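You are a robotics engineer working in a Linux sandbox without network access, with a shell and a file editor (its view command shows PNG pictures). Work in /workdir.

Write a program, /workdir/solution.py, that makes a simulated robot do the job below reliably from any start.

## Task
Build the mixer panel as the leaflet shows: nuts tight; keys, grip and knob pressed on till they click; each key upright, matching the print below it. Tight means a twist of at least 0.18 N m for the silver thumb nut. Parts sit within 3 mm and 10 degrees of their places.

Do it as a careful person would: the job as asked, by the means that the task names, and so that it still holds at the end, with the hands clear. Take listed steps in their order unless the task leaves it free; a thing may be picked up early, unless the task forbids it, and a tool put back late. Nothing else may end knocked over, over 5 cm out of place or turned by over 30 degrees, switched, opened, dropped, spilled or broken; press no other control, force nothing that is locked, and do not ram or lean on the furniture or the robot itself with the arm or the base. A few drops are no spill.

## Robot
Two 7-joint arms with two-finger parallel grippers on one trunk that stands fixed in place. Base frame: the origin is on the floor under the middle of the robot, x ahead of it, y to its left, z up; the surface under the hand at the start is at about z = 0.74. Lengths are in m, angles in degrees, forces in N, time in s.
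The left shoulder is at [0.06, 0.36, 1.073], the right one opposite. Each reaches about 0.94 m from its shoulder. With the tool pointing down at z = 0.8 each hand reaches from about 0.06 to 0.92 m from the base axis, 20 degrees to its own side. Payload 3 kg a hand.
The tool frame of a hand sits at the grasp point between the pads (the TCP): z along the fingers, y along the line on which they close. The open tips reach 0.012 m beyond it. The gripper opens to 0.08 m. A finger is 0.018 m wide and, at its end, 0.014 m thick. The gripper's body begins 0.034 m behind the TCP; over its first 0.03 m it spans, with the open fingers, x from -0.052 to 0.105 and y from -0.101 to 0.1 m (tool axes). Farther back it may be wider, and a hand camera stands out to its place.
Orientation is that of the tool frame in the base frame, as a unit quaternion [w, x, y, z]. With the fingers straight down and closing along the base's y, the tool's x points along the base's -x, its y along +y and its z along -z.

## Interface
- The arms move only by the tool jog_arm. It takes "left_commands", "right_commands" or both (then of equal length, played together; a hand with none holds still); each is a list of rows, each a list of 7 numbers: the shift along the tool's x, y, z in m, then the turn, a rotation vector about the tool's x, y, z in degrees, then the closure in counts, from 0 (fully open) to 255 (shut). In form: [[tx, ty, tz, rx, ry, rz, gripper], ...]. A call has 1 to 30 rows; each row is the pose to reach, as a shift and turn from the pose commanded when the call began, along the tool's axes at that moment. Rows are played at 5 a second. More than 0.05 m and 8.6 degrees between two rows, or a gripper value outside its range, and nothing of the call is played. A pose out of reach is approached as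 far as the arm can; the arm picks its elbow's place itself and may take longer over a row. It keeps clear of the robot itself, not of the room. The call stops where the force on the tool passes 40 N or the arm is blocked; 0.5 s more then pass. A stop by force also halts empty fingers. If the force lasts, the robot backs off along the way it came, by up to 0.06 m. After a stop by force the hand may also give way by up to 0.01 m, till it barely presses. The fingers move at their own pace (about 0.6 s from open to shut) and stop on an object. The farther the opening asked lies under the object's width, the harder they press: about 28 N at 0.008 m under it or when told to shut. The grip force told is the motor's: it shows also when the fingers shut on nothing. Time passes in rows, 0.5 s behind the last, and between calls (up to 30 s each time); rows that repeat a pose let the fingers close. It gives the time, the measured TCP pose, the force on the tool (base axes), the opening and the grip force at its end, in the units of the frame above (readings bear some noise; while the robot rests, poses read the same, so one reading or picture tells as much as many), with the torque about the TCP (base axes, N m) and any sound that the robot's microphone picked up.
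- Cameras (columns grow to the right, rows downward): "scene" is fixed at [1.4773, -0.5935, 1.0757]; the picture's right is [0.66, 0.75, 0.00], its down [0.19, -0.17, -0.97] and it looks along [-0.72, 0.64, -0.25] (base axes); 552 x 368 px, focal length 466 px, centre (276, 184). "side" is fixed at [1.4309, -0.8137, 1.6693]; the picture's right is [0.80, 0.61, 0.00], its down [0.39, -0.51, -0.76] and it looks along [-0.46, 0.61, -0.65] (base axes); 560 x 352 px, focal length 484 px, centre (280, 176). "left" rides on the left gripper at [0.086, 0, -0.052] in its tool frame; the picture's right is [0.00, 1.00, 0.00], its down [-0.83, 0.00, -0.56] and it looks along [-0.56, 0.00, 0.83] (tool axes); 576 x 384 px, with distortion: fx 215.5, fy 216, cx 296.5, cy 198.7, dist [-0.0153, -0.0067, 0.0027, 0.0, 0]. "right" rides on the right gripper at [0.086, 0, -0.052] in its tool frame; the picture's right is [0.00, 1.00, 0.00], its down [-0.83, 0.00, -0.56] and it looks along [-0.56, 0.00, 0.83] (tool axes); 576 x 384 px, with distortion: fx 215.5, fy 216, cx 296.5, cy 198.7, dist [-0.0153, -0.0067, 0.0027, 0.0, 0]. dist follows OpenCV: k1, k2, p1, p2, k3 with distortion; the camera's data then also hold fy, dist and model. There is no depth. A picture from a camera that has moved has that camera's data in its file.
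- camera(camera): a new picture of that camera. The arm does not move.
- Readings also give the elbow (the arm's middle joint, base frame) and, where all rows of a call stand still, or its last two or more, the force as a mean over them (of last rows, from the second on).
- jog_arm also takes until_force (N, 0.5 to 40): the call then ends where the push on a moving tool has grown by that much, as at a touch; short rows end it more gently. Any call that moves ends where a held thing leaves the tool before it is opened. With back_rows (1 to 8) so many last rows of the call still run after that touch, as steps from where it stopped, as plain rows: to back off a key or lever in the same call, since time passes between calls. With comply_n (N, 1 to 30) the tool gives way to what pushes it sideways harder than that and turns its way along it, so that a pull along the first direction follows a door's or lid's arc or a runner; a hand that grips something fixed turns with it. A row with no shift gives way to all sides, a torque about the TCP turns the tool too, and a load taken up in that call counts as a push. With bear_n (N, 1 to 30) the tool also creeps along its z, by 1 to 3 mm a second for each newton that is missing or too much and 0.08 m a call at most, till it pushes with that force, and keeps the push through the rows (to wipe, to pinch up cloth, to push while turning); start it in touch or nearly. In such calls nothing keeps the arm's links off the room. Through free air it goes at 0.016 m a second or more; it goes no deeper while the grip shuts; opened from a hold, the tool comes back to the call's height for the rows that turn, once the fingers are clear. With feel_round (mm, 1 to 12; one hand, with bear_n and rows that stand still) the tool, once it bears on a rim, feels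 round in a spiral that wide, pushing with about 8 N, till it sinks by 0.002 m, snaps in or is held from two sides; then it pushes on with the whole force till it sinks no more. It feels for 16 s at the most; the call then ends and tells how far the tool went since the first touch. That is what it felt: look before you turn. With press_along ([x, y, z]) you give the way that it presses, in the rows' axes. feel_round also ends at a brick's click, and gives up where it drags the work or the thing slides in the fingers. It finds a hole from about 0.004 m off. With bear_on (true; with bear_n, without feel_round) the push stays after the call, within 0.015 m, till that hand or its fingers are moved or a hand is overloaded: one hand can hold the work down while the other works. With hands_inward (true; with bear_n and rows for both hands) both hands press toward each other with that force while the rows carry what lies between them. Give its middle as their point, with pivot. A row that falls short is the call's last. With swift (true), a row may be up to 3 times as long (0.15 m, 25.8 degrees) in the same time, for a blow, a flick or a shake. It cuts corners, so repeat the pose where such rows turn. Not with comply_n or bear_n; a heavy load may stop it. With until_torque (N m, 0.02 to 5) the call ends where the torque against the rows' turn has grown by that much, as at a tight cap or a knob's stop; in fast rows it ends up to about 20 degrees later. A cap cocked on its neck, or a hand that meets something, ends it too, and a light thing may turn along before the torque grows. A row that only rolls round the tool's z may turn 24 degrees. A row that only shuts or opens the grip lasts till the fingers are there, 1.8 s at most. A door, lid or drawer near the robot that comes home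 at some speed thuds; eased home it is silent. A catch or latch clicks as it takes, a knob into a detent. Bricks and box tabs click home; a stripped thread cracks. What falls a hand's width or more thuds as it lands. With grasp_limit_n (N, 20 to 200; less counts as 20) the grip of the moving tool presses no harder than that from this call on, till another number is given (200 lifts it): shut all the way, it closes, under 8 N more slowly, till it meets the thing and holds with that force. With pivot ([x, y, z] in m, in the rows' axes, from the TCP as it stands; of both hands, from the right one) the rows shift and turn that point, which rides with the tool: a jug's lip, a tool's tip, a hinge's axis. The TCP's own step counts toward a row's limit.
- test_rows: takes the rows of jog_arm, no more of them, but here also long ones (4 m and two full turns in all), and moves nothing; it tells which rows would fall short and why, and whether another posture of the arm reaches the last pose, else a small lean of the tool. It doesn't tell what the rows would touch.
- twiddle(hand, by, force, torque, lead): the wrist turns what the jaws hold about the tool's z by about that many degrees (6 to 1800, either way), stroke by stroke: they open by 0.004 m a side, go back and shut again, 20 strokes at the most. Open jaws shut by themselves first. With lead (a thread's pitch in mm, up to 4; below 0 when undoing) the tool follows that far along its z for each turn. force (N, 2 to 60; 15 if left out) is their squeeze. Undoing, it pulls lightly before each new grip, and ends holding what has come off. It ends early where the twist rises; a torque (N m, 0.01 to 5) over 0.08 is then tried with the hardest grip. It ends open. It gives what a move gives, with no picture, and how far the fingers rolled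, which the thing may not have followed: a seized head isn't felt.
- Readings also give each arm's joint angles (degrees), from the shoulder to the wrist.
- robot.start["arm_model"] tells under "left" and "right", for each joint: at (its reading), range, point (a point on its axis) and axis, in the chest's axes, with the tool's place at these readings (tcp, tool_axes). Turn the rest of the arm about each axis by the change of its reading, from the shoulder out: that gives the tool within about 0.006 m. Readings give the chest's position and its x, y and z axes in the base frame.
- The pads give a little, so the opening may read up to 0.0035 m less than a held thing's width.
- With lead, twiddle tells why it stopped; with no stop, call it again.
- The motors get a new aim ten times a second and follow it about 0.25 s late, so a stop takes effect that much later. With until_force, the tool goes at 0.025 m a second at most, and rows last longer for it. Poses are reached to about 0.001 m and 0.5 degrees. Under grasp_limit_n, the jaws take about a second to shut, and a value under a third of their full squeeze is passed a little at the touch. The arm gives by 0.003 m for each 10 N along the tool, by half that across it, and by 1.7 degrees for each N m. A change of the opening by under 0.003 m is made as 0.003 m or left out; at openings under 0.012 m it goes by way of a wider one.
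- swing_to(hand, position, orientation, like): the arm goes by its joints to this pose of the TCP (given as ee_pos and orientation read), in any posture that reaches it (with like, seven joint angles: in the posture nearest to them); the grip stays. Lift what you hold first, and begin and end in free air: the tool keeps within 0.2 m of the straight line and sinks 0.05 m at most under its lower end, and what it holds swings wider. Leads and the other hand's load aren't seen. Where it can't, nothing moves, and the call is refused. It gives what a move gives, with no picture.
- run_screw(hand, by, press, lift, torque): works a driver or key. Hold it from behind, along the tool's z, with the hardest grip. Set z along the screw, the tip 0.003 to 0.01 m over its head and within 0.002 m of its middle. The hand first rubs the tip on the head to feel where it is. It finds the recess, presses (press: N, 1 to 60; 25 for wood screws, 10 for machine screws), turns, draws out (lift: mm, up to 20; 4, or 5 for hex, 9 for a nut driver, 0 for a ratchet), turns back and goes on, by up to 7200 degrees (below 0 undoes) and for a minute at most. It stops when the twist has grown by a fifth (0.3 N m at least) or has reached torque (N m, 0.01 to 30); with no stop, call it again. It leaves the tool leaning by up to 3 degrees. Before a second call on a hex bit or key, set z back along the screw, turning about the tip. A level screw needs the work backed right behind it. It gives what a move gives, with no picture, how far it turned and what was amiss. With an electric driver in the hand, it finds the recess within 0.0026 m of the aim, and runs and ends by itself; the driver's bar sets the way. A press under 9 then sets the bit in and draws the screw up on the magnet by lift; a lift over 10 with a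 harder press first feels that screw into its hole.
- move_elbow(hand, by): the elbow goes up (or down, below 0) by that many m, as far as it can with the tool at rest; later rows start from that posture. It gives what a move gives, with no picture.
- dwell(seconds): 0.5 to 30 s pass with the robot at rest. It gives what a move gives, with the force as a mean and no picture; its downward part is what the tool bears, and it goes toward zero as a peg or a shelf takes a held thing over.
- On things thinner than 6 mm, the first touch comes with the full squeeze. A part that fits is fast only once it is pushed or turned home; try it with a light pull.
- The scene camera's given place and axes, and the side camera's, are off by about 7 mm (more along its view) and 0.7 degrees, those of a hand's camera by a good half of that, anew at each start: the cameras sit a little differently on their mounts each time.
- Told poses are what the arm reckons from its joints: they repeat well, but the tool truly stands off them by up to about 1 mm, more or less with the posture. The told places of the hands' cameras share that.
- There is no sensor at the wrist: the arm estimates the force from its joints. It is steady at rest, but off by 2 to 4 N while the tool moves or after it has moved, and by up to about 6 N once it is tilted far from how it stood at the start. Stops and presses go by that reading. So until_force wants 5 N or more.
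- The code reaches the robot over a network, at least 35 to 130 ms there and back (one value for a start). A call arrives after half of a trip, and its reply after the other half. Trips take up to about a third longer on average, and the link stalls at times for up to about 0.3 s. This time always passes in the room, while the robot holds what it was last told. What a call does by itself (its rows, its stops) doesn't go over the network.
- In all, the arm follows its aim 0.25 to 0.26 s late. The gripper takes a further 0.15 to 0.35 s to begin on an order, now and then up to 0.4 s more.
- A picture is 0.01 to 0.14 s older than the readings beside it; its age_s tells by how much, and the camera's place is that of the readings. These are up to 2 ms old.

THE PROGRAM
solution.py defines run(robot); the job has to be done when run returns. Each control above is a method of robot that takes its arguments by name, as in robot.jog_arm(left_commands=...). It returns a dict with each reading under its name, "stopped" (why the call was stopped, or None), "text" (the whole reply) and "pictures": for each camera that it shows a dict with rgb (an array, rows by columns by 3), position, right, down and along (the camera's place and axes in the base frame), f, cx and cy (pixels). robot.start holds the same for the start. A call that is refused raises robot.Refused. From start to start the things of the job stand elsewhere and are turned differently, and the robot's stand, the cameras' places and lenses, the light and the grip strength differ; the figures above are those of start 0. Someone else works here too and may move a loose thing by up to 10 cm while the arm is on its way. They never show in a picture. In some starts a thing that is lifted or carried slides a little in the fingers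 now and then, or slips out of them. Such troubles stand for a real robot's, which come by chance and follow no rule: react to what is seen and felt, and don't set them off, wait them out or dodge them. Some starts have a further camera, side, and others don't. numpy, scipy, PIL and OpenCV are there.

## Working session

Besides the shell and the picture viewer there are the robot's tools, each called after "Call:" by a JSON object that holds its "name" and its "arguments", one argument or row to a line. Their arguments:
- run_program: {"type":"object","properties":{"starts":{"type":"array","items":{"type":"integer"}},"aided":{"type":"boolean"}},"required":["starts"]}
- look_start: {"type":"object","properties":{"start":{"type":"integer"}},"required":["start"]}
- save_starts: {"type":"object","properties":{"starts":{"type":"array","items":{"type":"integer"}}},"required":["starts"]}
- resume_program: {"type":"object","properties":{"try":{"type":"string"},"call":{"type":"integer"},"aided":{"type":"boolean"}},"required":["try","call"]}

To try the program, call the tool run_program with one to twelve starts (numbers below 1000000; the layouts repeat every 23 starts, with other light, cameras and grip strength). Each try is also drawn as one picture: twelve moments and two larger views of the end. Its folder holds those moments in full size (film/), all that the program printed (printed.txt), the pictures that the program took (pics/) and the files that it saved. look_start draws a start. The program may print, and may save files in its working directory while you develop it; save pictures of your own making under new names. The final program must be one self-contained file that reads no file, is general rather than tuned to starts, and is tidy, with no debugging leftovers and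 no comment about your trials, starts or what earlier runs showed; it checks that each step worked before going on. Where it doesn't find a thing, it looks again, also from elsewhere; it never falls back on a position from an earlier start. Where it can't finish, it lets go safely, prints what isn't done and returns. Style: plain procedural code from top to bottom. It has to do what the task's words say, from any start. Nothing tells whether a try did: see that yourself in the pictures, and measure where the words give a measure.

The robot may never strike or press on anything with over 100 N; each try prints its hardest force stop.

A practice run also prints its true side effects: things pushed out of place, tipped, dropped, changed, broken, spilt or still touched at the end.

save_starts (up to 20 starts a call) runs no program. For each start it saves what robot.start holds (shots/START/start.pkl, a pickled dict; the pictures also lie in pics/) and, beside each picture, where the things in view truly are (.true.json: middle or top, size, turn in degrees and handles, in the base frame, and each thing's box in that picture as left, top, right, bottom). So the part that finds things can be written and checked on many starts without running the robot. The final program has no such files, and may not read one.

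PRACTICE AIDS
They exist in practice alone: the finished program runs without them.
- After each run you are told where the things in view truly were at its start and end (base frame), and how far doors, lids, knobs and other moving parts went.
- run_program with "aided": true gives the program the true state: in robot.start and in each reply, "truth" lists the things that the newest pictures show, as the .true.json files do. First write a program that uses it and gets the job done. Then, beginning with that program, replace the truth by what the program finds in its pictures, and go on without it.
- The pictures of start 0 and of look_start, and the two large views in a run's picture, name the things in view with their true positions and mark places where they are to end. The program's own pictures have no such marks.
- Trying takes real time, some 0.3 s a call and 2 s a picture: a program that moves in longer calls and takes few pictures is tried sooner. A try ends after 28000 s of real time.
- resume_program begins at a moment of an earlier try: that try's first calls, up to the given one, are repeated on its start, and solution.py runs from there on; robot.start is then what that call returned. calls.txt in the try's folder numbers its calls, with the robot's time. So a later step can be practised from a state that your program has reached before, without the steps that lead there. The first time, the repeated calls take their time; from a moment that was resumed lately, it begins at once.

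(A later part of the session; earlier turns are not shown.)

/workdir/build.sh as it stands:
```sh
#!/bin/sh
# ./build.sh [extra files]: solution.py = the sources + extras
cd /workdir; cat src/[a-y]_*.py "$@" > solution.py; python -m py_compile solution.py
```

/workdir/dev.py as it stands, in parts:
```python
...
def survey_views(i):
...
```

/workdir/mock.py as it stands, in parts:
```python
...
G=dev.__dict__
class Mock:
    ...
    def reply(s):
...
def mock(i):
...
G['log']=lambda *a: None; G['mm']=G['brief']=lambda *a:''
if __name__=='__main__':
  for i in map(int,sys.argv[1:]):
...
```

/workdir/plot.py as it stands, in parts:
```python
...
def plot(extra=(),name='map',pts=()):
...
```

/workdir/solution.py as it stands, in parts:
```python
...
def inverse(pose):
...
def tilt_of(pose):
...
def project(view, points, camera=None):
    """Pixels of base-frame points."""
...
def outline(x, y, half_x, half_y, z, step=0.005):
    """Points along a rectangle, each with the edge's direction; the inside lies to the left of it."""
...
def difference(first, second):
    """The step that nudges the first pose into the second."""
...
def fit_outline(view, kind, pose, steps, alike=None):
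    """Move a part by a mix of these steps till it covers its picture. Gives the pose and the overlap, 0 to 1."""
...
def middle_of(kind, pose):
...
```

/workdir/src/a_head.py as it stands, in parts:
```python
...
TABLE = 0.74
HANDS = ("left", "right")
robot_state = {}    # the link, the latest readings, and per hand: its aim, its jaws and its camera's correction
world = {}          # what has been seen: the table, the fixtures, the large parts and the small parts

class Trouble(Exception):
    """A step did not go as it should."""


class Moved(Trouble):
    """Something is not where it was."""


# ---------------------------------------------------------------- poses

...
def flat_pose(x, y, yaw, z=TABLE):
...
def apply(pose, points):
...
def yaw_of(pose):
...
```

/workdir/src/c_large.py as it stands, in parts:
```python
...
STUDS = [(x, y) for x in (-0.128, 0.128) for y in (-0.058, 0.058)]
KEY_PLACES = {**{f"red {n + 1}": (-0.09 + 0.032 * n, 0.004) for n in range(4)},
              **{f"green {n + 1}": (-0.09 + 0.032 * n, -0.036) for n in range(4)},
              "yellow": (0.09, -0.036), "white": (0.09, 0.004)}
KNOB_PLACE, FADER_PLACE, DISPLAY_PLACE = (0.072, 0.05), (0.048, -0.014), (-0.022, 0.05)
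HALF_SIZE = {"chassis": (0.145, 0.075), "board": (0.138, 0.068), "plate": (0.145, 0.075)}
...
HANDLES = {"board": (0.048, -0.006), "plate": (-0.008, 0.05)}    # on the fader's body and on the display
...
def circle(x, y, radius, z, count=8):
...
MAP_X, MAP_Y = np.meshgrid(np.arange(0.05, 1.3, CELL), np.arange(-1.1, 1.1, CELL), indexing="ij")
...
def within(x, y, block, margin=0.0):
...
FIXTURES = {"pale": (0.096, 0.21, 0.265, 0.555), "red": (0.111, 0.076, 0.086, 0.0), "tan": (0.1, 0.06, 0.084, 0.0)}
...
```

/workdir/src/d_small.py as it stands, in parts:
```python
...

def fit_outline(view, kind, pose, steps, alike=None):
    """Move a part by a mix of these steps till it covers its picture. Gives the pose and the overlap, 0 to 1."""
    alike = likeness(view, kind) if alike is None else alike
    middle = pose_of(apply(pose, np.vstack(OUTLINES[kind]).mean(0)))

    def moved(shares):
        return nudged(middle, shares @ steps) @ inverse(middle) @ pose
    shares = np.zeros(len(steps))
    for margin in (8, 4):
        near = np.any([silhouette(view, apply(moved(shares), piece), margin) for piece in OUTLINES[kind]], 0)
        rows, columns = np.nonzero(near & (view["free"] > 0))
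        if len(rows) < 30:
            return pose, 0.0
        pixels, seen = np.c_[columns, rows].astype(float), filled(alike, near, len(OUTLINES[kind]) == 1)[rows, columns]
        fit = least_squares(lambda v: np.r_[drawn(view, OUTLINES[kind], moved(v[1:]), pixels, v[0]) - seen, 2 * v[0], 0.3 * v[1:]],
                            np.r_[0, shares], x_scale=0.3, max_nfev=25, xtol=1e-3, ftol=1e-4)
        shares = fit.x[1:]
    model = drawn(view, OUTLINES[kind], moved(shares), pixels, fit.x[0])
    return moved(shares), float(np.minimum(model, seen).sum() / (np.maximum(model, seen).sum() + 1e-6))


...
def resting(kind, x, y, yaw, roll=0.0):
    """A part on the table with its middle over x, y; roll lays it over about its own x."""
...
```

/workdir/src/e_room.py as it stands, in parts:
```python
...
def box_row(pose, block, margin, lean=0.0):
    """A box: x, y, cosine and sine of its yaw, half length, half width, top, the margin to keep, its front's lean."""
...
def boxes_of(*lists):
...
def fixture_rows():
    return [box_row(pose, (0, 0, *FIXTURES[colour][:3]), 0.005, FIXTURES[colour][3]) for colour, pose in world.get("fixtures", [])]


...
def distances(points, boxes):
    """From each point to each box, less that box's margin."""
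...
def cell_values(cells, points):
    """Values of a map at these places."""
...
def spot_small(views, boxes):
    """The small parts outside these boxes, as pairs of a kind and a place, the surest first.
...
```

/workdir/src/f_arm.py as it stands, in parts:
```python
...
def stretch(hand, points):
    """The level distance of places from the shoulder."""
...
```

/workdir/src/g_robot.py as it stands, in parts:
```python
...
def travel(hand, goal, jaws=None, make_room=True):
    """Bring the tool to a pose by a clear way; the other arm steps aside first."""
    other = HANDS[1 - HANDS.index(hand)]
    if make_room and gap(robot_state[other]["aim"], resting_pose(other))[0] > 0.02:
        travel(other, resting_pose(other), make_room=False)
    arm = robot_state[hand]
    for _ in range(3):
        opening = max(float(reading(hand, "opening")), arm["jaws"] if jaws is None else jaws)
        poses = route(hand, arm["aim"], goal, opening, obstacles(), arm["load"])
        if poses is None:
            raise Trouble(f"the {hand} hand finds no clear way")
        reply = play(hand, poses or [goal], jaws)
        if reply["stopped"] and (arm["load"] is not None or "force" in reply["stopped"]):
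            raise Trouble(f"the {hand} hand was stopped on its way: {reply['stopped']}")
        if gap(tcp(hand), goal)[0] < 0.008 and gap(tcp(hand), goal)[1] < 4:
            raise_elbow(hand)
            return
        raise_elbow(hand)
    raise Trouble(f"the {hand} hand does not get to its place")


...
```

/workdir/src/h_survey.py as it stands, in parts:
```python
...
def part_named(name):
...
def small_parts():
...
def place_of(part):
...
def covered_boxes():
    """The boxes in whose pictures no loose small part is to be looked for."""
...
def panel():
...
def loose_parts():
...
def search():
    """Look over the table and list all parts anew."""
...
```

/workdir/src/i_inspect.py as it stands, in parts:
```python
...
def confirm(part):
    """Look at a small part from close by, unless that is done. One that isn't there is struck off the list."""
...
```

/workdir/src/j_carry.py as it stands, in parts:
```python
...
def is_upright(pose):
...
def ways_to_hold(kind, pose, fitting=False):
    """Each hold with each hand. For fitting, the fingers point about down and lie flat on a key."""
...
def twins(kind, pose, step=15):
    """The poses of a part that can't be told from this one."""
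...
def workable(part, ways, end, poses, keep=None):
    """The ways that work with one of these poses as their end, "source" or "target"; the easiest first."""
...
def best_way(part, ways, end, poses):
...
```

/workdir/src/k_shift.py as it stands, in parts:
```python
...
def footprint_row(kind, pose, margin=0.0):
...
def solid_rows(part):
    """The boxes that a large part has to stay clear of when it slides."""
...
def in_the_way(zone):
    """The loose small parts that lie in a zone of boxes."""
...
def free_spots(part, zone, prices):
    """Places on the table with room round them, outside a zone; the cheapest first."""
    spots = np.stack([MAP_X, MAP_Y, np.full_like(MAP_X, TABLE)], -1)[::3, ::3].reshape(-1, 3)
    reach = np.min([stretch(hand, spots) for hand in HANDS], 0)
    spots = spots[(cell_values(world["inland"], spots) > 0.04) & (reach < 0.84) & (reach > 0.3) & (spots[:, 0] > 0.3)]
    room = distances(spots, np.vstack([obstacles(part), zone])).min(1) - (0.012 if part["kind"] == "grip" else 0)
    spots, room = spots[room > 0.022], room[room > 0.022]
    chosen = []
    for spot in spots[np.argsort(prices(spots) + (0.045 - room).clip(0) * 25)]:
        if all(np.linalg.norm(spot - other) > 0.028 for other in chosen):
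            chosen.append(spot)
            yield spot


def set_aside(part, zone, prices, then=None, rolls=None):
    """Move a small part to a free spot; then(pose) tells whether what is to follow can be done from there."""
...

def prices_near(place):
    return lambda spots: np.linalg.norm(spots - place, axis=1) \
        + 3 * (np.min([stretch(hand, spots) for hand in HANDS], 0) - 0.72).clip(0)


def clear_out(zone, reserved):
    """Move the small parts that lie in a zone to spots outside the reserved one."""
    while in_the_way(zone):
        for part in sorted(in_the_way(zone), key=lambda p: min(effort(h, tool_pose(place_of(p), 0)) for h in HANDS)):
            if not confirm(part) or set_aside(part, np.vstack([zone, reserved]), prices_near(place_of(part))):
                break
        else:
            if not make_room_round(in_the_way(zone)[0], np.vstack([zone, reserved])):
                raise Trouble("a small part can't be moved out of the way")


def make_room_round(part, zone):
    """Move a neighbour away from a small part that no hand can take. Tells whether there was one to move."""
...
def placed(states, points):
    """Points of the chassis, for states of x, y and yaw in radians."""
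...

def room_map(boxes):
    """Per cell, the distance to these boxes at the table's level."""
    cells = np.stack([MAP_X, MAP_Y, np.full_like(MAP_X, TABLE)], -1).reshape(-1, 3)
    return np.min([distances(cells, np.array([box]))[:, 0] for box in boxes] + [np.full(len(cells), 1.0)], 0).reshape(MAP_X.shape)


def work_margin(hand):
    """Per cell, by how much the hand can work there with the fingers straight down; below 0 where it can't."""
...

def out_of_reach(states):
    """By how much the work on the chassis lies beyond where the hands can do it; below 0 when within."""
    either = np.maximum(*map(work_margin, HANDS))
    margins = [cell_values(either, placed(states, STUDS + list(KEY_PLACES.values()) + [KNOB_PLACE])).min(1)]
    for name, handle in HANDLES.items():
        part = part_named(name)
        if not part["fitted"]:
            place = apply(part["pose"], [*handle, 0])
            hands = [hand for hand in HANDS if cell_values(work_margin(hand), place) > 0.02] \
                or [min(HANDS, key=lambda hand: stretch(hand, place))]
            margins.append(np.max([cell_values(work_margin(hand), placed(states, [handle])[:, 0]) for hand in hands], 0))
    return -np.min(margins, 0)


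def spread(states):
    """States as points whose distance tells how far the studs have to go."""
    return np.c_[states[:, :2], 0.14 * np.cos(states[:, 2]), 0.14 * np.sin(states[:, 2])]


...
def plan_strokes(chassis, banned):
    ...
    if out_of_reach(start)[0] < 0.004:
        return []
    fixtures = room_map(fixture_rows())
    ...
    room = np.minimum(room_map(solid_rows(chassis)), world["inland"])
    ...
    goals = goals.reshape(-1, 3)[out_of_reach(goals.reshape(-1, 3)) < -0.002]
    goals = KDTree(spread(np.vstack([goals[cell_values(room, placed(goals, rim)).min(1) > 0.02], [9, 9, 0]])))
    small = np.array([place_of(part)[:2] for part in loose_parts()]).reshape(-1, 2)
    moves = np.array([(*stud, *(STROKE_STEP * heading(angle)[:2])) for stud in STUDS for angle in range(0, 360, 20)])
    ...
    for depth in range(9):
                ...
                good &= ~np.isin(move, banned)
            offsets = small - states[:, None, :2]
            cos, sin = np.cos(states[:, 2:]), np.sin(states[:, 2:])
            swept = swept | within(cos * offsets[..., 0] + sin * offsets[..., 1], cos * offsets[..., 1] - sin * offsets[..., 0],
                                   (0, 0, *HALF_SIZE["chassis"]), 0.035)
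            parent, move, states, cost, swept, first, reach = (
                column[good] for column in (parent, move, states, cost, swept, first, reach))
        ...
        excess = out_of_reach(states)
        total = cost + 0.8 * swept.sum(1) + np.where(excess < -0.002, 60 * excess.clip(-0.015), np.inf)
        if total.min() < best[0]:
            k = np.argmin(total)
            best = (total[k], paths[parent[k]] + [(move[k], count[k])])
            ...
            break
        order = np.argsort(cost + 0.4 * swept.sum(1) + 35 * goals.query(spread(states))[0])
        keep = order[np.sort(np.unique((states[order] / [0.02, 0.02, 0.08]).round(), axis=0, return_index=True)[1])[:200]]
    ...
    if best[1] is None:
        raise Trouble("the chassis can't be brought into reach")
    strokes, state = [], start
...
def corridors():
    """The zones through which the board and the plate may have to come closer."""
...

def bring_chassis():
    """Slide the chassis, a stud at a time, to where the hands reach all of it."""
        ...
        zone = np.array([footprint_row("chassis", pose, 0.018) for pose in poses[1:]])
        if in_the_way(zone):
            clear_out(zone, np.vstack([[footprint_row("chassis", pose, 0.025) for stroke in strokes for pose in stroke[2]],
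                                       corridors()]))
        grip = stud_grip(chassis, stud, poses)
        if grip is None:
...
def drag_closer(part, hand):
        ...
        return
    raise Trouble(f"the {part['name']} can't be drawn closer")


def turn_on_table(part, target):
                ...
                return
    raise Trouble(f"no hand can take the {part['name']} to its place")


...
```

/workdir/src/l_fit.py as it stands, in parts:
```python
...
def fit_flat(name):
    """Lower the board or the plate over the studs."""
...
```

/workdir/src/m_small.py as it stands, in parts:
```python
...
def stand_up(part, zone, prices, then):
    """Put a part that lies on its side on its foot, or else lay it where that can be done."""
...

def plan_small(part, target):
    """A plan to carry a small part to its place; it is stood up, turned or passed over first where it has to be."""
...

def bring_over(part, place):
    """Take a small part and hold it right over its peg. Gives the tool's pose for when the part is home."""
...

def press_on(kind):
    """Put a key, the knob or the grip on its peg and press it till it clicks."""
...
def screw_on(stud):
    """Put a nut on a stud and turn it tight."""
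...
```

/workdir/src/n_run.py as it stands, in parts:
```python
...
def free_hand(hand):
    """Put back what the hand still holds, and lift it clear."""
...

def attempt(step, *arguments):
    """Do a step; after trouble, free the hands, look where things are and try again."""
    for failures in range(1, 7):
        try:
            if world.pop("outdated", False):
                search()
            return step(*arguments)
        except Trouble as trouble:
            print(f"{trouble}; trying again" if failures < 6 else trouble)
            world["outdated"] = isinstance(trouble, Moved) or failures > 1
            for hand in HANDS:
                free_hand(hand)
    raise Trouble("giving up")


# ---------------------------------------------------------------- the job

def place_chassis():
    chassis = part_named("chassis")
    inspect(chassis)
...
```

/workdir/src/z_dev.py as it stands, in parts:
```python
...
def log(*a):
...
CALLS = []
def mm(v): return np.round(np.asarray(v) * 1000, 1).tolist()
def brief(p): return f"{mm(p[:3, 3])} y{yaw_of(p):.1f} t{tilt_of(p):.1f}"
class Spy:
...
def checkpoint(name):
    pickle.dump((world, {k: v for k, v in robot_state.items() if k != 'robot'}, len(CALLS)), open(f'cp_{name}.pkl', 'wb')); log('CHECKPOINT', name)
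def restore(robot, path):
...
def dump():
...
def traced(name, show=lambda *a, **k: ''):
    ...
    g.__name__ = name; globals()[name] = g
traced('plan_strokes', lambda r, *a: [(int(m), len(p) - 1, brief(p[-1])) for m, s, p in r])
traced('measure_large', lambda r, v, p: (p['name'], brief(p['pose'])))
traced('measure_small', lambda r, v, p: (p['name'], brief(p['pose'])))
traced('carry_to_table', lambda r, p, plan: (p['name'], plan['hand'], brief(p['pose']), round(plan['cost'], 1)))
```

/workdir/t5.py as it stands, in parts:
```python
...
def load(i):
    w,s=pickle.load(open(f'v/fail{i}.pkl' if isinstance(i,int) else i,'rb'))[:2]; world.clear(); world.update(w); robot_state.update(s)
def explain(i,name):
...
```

```bash
cd /workdir && python3 - <<'E'
def sub(path, old, new, count=1):
    s=open(path).read(); assert old in s, (path, old[:60]); open(path,'w').write(s.replace(old,new) if count==0 else s.replace(old,new,count))
def cut(path, start, end, new):
    s=open(path).read(); a=s.index(start); b=s.index(end,a) if end else len(s); open(path,'w').write(s[:a]+new+s[b:])
cut('src/k_shift.py','def out_of_reach','def spread','''def common_ground():
    """Places on the table where one hand can pass a small part to the other."""
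    both = (np.minimum(*map(work_margin, HANDS)) > 0.004) & (world["inland"] > 0.04)
    return np.c_[MAP_X[both], MAP_Y[both], np.full(both.sum(), TABLE)]


def out_of_reach(states):
    """By how much the work on the chassis lies beyond where the hands can do it; below 0 when within.

    The chassis also has to leave some common ground free.
    """
    either = np.maximum(*map(work_margin, HANDS))
    margin = cell_values(either, placed(states, STUDS + list(KEY_PLACES.values()) + [KNOB_PLACE])).min(1)
    if len(common_ground()):
        ends = cv2.convexHull(common_ground()[:, :2].astype(np.float32))[:, 0]
        beyond = np.abs(local_places(states, ends)) - HALF_SIZE["chassis"]
        margin = np.minimum(margin, beyond.max((1, 2)) - 0.04)
    return -margin


def detours(states):
    """How many of the flat parts can't be fitted by the hand on whose side they lie."""
    count = np.zeros(len(states))
    for part in (part for part in map(part_named, HANDLES) if not part["fitted"]):
        place = apply(part["pose"], [*HANDLES[part["kind"]], 0])
        hands = [hand for hand in HANDS if cell_values(work_margin(hand), place) > 0.02] \\
            or [min(HANDS, key=lambda hand: stretch(hand, place))]
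        count += np.max([cell_values(work_margin(hand), placed(states, [HANDLES[part["kind"]]])[:, 0]) for hand in hands], 0) < -0.002
    return count


''')
sub('src/k_shift.py','''def room_map(''','''def local_places(states, points):
    """Where places on the table lie in the chassis' frame, for each state."""
    cos, sin = np.cos(states[:, 2:]), np.sin(states[:, 2:])
    x, y = np.moveaxis(points - states[:, None, :2], -1, 0)
    return np.stack([cos * x + sin * y, cos * y - sin * x], -1)


def room_map(''')
sub('src/k_shift.py','''            offsets = small - states[:, None, :2]
            cos, sin = np.cos(states[:, 2:]), np.sin(states[:, 2:])
            swept = swept | within(cos * offsets[..., 0] + sin * offsets[..., 1], cos * offsets[..., 1] - sin * offsets[..., 0],
                                   (0, 0, *HALF_SIZE["chassis"]), 0.035)
''','''            swept = swept | (np.abs(local_places(states, small)) - HALF_SIZE["chassis"] < 0.035).all(-1)
''')
sub('src/k_shift.py','total = cost + 0.8 * swept.sum(1) + np.where(','total = cost + 0.8 * swept.sum(1) + 3 * detours(states) + np.where(')
sub('src/k_shift.py','''    goals = KDTree(spread(np.vstack([goals[cell_values(room, placed(goals, rim)).min(1) > 0.02], [9, 9, 0]])))
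''','''    goals = np.vstack([goals[cell_values(room, placed(goals, rim)).min(1) > 0.02], [9, 9, 0]])
    goals = KDTree(np.c_[spread(goals), 0.09 * detours(goals)])
''')
sub('src/k_shift.py','goals.query(spread(states))[0]','goals.query(np.c_[spread(states), np.zeros(len(states))])[0]')
sub('src/k_shift.py','''        if in_the_way(zone):
            clear_out(zone, np.vstack([[footprint_row("chassis", pose, 0.025) for stroke in strokes for pose in stroke[2]],
                                       corridors()]))
''','''        reserved = boxes_of([footprint_row("chassis", pose, 0.025) for stroke in strokes for pose in stroke[2]], corridors())
        for part in wedged(poses[-1]) + wedged(strokes[-1][2][-1]):
            if wedged(poses[-1], [part]) + wedged(strokes[-1][2][-1], [part]) and confirm(part):
                set_aside(part, reserved, prices_near(place_of(part)))
        clear_out(zone, reserved)
''')
sub('src/k_shift.py','''def bring_chassis''','''def wedged(pose, parts=None):
    """The small parts that would lie in a narrow gap between a fixture and the chassis at this pose."""
    return [part for part in parts or loose_parts()
            if distances(place_of(part)[None], boxes_of(fixture_rows())).min(initial=1) < 0.05
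            and distances(place_of(part)[None], boxes_of([footprint_row("chassis", pose)])).min() < 0.09]


def bring_chassis''')
sub('src/k_shift.py','''    spots, room = spots[room > 0.022], room[room > 0.022]
    chosen = []
    for spot in spots[np.argsort(prices(spots) + (0.045 - room).clip(0) * 25)]:''','''    spots, room = spots[room > 0.022], room[room > 0.022]
    cramped = (0.07 - distances(spots, boxes_of(fixture_rows())).min(1, initial=1)).clip(0)
    chosen = []
    for spot in spots[np.argsort(prices(spots) + (0.045 - room).clip(0) * 25 + 15 * cramped)]:''')
cut('src/k_shift.py','def prices_near','def clear_out','''def prices_near(place, hands=None):
    """Prices of spots: low near a place, and where one hand works easily, or else each of the given hands."""
    def prices(spots):
        shortfalls = {hand: (0.04 - cell_values(work_margin(hand), spots)).clip(0) for hand in HANDS}
        if hands is None:
            return np.linalg.norm(spots - place, axis=1) + 3 * np.minimum(*shortfalls.values())
        return 0.2 * np.linalg.norm(spots - place, axis=1) + sum(8 * shortfalls[hand] for hand in hands)
    return prices


''')
cut('src/m_small.py','def plan_small','def bring_over','''def clear_common_ground(part, zone):
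    """Move other parts off the best place for passing one over. Tells whether there were any."""
    spots = common_ground()
    if not len(spots):
        return False
    merits = np.minimum(distances(spots, zone).min(1) - 0.025, np.minimum(*(cell_values(work_margin(hand), spots) for hand in HANDS)))
    place = boxes_of([box_row(flat_pose(*spots[np.argmax(merits)][:2], 0), (0, 0, 0.025, 0.025, 0.02), 0)])
    others = [other for other in in_the_way(place) if other is not part]
    return any(not confirm(other) or set_aside(other, boxes_of(zone, place), prices_near(place_of(other))) for other in others)


def plan_small(part, target):
    """A plan to carry a small part to its place; it is stood up, turned or passed over first where it has to be."""
    kind, zone = part["kind"], boxes_of([footprint_row("chassis", panel(), 0.012)])
    for _ in range(7):
        putting = workable(part, ways_to_hold(kind, target, True), "target", twins(kind, target))
        if not putting:
            nearby = boxes_of([box_row(target, (0, 0, 0.07, 0.07, 0), 0)])
            if not in_the_way(nearby):
                break
            clear_out(nearby, zone)
            continue
        upright, place = is_upright(part["pose"]), place_of(part)
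        plan = best_way(part, putting, "source", twins(kind, part["pose"])) if upright else None
        if plan is not None and plan["cost"] < putting[0]["cost"] + 4:
            return plan
        first, last = min(HANDS, key=lambda hand: stretch(hand, place)), putting[0]["hand"]

        def then(pose):
            after = best_way(part, putting, "source", twins(kind, flat_pose(*pose[:2, 3], yaw_of(pose))))
            return after is not None and (plan is None or after["cost"] < plan["cost"] - 1)
        if upright and set_aside(part, zone, prices_near(place, (first, last)), then):
            continue
        if plan is not None:
            return plan
        if not (upright and first != last and clear_common_ground(part, zone)
                or (set_aside(part, zone, prices_near(place, (first,))) if upright else stand_up(part, zone, prices_near(place, (first,)), then))
                or make_room_round(part, zone)):
            break
    raise NoWay(f"no hand can bring the {part['name']} to its place")


''')
sub('src/a_head.py','''class Moved(''','''class NoWay(Trouble):
    """No way was found that keeps well clear of the fixtures."""


class Moved(''')
sub('src/e_room.py','''    return [box_row(pose, (0, 0, *FIXTURES[colour][:3]), 0.005, FIXTURES[colour][3]) for colour, pose in world.get("fixtures", [])]''','''    return [box_row(pose, (0, 0, *FIXTURES[colour][:3]), world.get("fixture margin", 0.005), FIXTURES[colour][3])
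            for colour, pose in world.get("fixtures", [])]''')
for f in ('k_shift','g_robot','i_inspect','m_small'):
    s=open(f'src/{f}.py').read()
    for t in ("\"a small part can't","\"the chassis can't be","f\"the {part['name']} can't be drawn","f\"no hand","f\"the {hand} hand finds no","\"no hand"):
        s=s.replace('Trouble('+t,'NoWay('+t)
    open(f'src/{f}.py','w').write(s)
cut('src/n_run.py','def attempt','# ------','''def attempt(step, *arguments):
    """Do a step; after trouble, free the hands, look where things are and try again."""
    world["fixture margin"] = 0.005
    for failures in range(1, 8):
        try:
            if world.pop("outdated", False):
                search()
            return step(*arguments)
        except Trouble as trouble:
            print(trouble)
            world["outdated"] = isinstance(trouble, Moved) or failures % 2 == 0
            if isinstance(trouble, NoWay):
                world.update({"fixture margin": max(-0.005, world["fixture margin"] - 0.005), "margins": {}})
            for hand in HANDS:
                free_hand(hand)
    raise Trouble("giving up")


''')
E
cat > t4.py <<'E'
import mock, sys, traceback, dev, plot, io, contextlib
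from mock import *
G['fit_outline']=lambda v,k,p,*a:(p,1)
Mock.twiddle=lambda s,**k: dict(s.reply(),text='twist',stopped='the twist at the wrist rose to the torque asked for')
_route=route; N={}
def rt(*a):
    r=_route(*a)
    if r is None: pickle.dump((world,{k:v for k,v in robot_state.items() if k!='robot'},a),open(f'v/route{N["i"]}.pkl','wb'))
    return r
G['route']=rt
_take=take
def tk(*a): N['takes']+=1; return _take(*a)
G['take']=tk
def full(i):
    if os.path.exists(f'worlds/{i}.pkl'):
        m=mock(1); w=pickle.load(open(f'worlds/{i}.pkl','rb')); world.clear(); world.update(w); return m
    m=mock(i); keep=dict(world); V=survey_views(i); world.update(keep)
    for k in ('red','green'):
        for n,p in enumerate(p for p in small_parts() if p['kind']==k): p['name']=f'{k} {n+1}'
    S=spot_small(V[:8],covered_boxes())
    for kind in ('grip','knob','yellow'):
        at=[p for k,p in S if k==kind]
        if at: world['parts'].append(dict(kind=kind,name=kind,pose=resting(kind,*at[0][:2],i*37,90*(kind=='grip')),exact=True,fitted=False))
    return m
def job(i,m):
    N.update(i=i,takes=0)
    steps=[('chassis',bring_chassis),('board',lambda:fit_flat('board')),('plate',lambda:fit_flat('plate'))]
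    steps+=[('nut',lambda s=s:screw_on(s)) for s in STUDS]+[(k,lambda k=k:press_on(k)) for k in ['red']*4+['green']*4+['yellow','white','knob','grip']]
    out=[]; T=time.time()
    for name,f in steps:
        t0=time.time(); c=N['takes']; buf=io.StringIO()
        def g():
            try: f()
            except Trouble:
                if not buf.getvalue(): plot.plot(name=f'map{i}'); pickle.dump((world,{k:v for k,v in robot_state.items() if k!='robot'}),open(f'v/fail{i}.pkl','wb'))
                if buf.getvalue().count('\n')>=3: raise KeyError
                raise
        try:
            with contextlib.redirect_stdout(buf): attempt(g)
            if N['takes']-c!=1 or time.time()-t0>6: out.append(f'{name[:3]}{N["takes"]-c}/{time.time()-t0:.0f}')
            if buf.getvalue(): out.append(f'[{buf.getvalue().strip()}]'.replace('\n',';'))
        except (Trouble,KeyError) as e: out.append(f'FAIL {name}: {set(buf.getvalue().splitlines())}'); break
    print(i,panel()[:2,3].round(2),round(yaw_of(panel())),'calls',m.calls,'takes',N['takes'],f'{time.time()-T:.0f}s',*out,flush=True)
if __name__=='__main__':
  for i in map(int,sys.argv[1:]): job(i,full(i))
E
(timeout 570 python3 t4.py 1 2 3 5 8 > m1.txt 2>&1 &  timeout 570 python3 t4.py 12 14 16 20 23 > m2.txt 2>&1; wait); cat m1.txt m2.txt
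```

```text
1 [0.68 0.16] 71 calls 338 takes 30 36s cha4/6 boa2/3 red2/1 red2/2 gre2/2 yel2/2 whi2/2 gri3/7
2 [0.7  0.03] -92 calls 419 takes 33 46s cha7/16 pla2/3 nut2/2 red3/3 red2/2 gre2/2 gri3/7
3 [ 0.7  -0.29] -124 calls 360 takes 30 36s cha6/11 pla3/4 nut2/2 kno2/1 gri3/5
5 [0.7  0.01] 81 calls 366 takes 31 32s cha8/8 nut2/3 red2/5 red2/1 yel2/1 gri2/1
8 [ 0.41 -0.14] -28 calls 246 takes 21 17s cha0/1 red2/1 red2/1 gri2/1
12 [0.72 0.3 ] 95 calls 139 takes 11 19s cha7/12 boa4/7 FAIL plate: {"the plate can't be drawn closer"}
14 [ 0.55 -0.14] 162 calls 256 takes 22 22s cha0/1 gre2/1 whi2/1 gri3/5
16 [0.73 0.44] -79 calls 124 takes 6 35s cha3/30 boa3/6 FAIL plate: {"the plate can't be drawn closer"}
20 [0.71 0.1 ] -100 calls 358 takes 29 32s cha5/8 pla2/3 red2/1 gre2/2 gre2/4 [no hand can bring the green 2 to its place;no hand can bring the green 2 to its place] gre2/2 gri2/2
23 [0.7  0.02] 84 calls 368 takes 31 32s cha7/9 red2/2 red2/2 gre2/2 yel2/1 kno2/3 [no hand can bring the knob to its place] gri2/1
```

```bash
cd /workdir && python3 - <<'E'
def sub(path, old, new, count=1):
    s=open(path).read(); assert old in s, (path, old[:60]); open(path,'w').write(s.replace(old,new) if count==0 else s.replace(old,new,count))
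sub('src/k_shift.py','''def detours(states):
    """How many of the flat parts can't be fitted by the hand on whose side they lie."""
    count = np.zeros(len(states))
''','''def detours(states):
    """What the flat parts lose by the chassis: it may bar their way, or stand beyond the hand on whose side they lie."""
    crossed = np.vstack([outline(*row[:2] * 0, *row[4:6], 0, 0.05)[:, :2] @ [row[2:4], [-row[3], row[2]]] + row[:2]
                         for row in corridors()] + [[9, 9]])
    count = 2.0 * (np.abs(local_places(states, crossed)) - HALF_SIZE["chassis"] < 0.005).all(-1).any(1)
''')
sub('src/k_shift.py','''        total = cost + 0.8 * swept.sum(1) + 3 * detours(states) + np.where(excess < -0.002, 60 * excess.clip(-0.015), np.inf)
''','''        total = cost + 0.8 * swept.sum(1) + np.where(excess < -0.002, 60 * excess.clip(-0.015), np.inf)
        total[excess < -0.002] += 3 * detours(states[excess < -0.002])
''')
s=open('src/z_dev.py').read()
s=s[:s.index("traced('plan_strokes'")]+'''traced('plan_strokes', lambda r, *a: [(int(m), len(p) - 1, brief(p[-1])) for m, s, p in r])
traced('measure_large', lambda r, v, p: (p['name'], brief(p['pose'])))
traced('measure_small', lambda r, v, p: (p['name'], brief(p['pose'])))
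traced('measure_panel', lambda r, v: brief(panel()))
traced('measure_in_hand', lambda r, v, p: mm(p['in_hand'][:3, 3]))
traced('lower', lambda r, *a: mm(r))
traced('take', lambda r, p, plan: (p['name'], plan['hand'], round(tilt_of(p['pose'] @ plan['hold'])), round(plan['cost'], 1), mm(difference(inverse(plan['hold']), p['in_hand']))))
traced('put_down', lambda r, p, t: (p['name'], brief(p['pose'])))
traced('search', lambda r: ' '.join(sorted(p['kind'] for p in loose_parts())))
_bring_over = bring_over
def bring_over(part, place):
    tool = _bring_over(part, place)
    if part['kind'] not in ('nut', 'white'):
        v = robot_state[part['held']]['view']; pose, ov = fit_outline(v, part['kind'], v['tool'] @ part['in_hand'], np.c_[np.eye(3) * .003, np.zeros((3, 3))])
        log('in hand', part['name'], round(ov, 2), np.diff(project(v, [middle_of(part['kind'], q) for q in (v['tool'] @ part['in_hand'], pose)]), axis=0).round(1).tolist())
    return tool
_attempt, _print = attempt, print
def print(*a, **k):
    if 'file' not in k: log('TROUBLE', *a, '/'.join(f.name for f in traceback.extract_tb(sys.exc_info()[2])))
    _print(*a, **k)
STEP = [0]
def attempt(step, *a):
    STEP[0] += 1
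    if STEP[0] <= world.get('step', 0): return
    _attempt(step, *a); world['step'] = STEP[0]; log('DONE', step.__name__, a); checkpoint(str(STEP[0]))
_run, _connect = run, connect
RESUME = None
def connect(robot):
    restore(robot, RESUME) if RESUME else _connect(robot)
def run(robot):
    try: _run(Spy(robot))
    except Exception: log(traceback.format_exc()); _print(traceback.format_exc()[-300:])
    checkpoint('end'); _print('steps', world.get('step'), 'calls', len(CALLS))
'''
s=s.replace("; log('CHECKPOINT', name)","")
open('src/z_dev.py','w').write(s)
E
cat > lg.sh <<'E'
#!/bin/sh
grep -E "${2:-TROUBLE|Error|leant|Traceback|STOP [^t]|STOP the [^ft]|STOP the force on the tool p}" $1/log.txt | sed -E "s/[a-z]* joints allow a turn about the tool.s z of: [^|]*\|//; s/; the commanded pose (is|now)[a-z',' ]*//g; s/ \{'(stop|the r|the l|finger|sound).*//; s/'press_along': [^]]*\]//; s/stopped in row ([0-9]+) \([a-z]* hand\)/r\1/; s/the force on the tool changed by as much as was asked/touch/; s/_attempt\///; s/attempt\///g; s/\/g\//\//g" | grep -vE "^ +r[0-9]+: touch" | cut -c1-${3:-230}
E
(timeout 570 python3 t4.py 12 > m1.txt 2>&1 &  timeout 570 python3 t4.py 16 > m2.txt 2>&1; wait); cat m1.txt m2.txt; ./build.sh src/z_dev.py; python3 -m pyflakes solution.py 2>&1 | head
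```

```text
12 [0.72 0.3 ] 95 calls 139 takes 11 19s cha7/13 boa4/6 FAIL plate: {"the plate can't be drawn closer"}
16 [0.73 0.28] -88 calls 469 takes 37 69s cha5/36 boa3/6 red2/1 red2/1 red2/1 red2/1 gre2/2 gre2/1 gre2/1 gre2/1 yel2/1 whi2/1 gri3/4
python3.13: No module named pyflakes
```

View /workdir/v/map12.png

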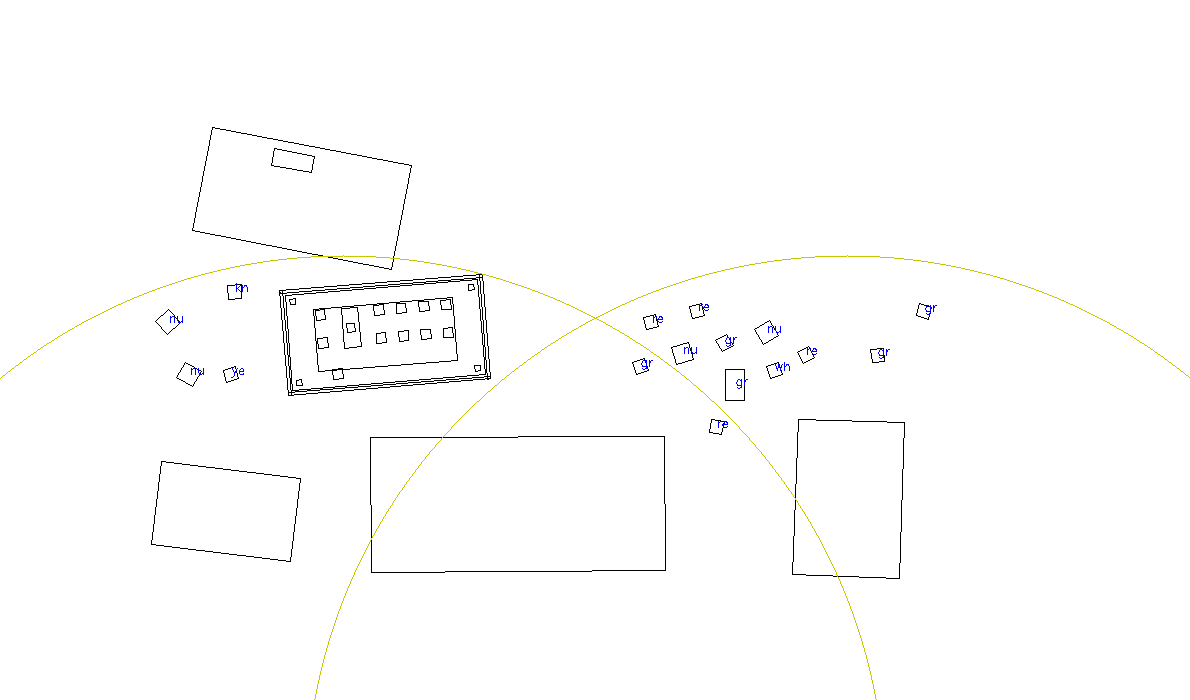

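```bash
cd /workdir && cat > t7.py <<'E'
from t4 import *
ims=[]
for i in map(int,sys.argv[1:]):
    full(i); c=part_named('chassis')
    goals=np.stack(np.meshgrid(np.arange(0.3,0.85,0.005),np.arange(-0.5,0.5,0.01),np.radians(range(0,360,6))),-1).reshape(-1,3)
    goals=goals[out_of_reach(goals)<-.002]
    rim=outline(0,0,*HALF_SIZE['chassis'],0,0.04)[:,:2].tolist()+(np.sign(STUDS)*HALF_SIZE['chassis']).tolist()
    room=np.minimum(room_map(solid_rows(c)),world['inland']); goals=goals[cell_values(room,placed(goals,rim)).min(1)>.02]; d=detours(goals)
    plot.plot(corridors(),'a'); im=cv2.imread('v/a.png'); px=lambda p:(int((0.85-p[1])*700),int((1.2-p[0])*700))
    for h,col in zip(HANDS,((255,0,255),(0,140,255))):
        m=work_margin(h)>0.002
        for cell in np.argwhere(m^ndimage.binary_erosion(m)): cv2.circle(im,px((MAP_X[tuple(cell)],MAP_Y[tuple(cell)])),1,col,-1)
    for k,col in ((3,(0,0,0)),(2,(0,0,200)),(1,(200,120,0)),(0,(0,200,0))):
        for g in goals[d==k]: cv2.circle(im,px(g),2,col,-1)
    ims.append(im[60:560,100:1060])
cv2.imwrite('v/a.png',np.vstack([np.hstack(ims[k:k+2]) for k in range(0,len(ims),2)]))
E
python3 t7.py 12 16 2 20
```

```text
(no output)
```

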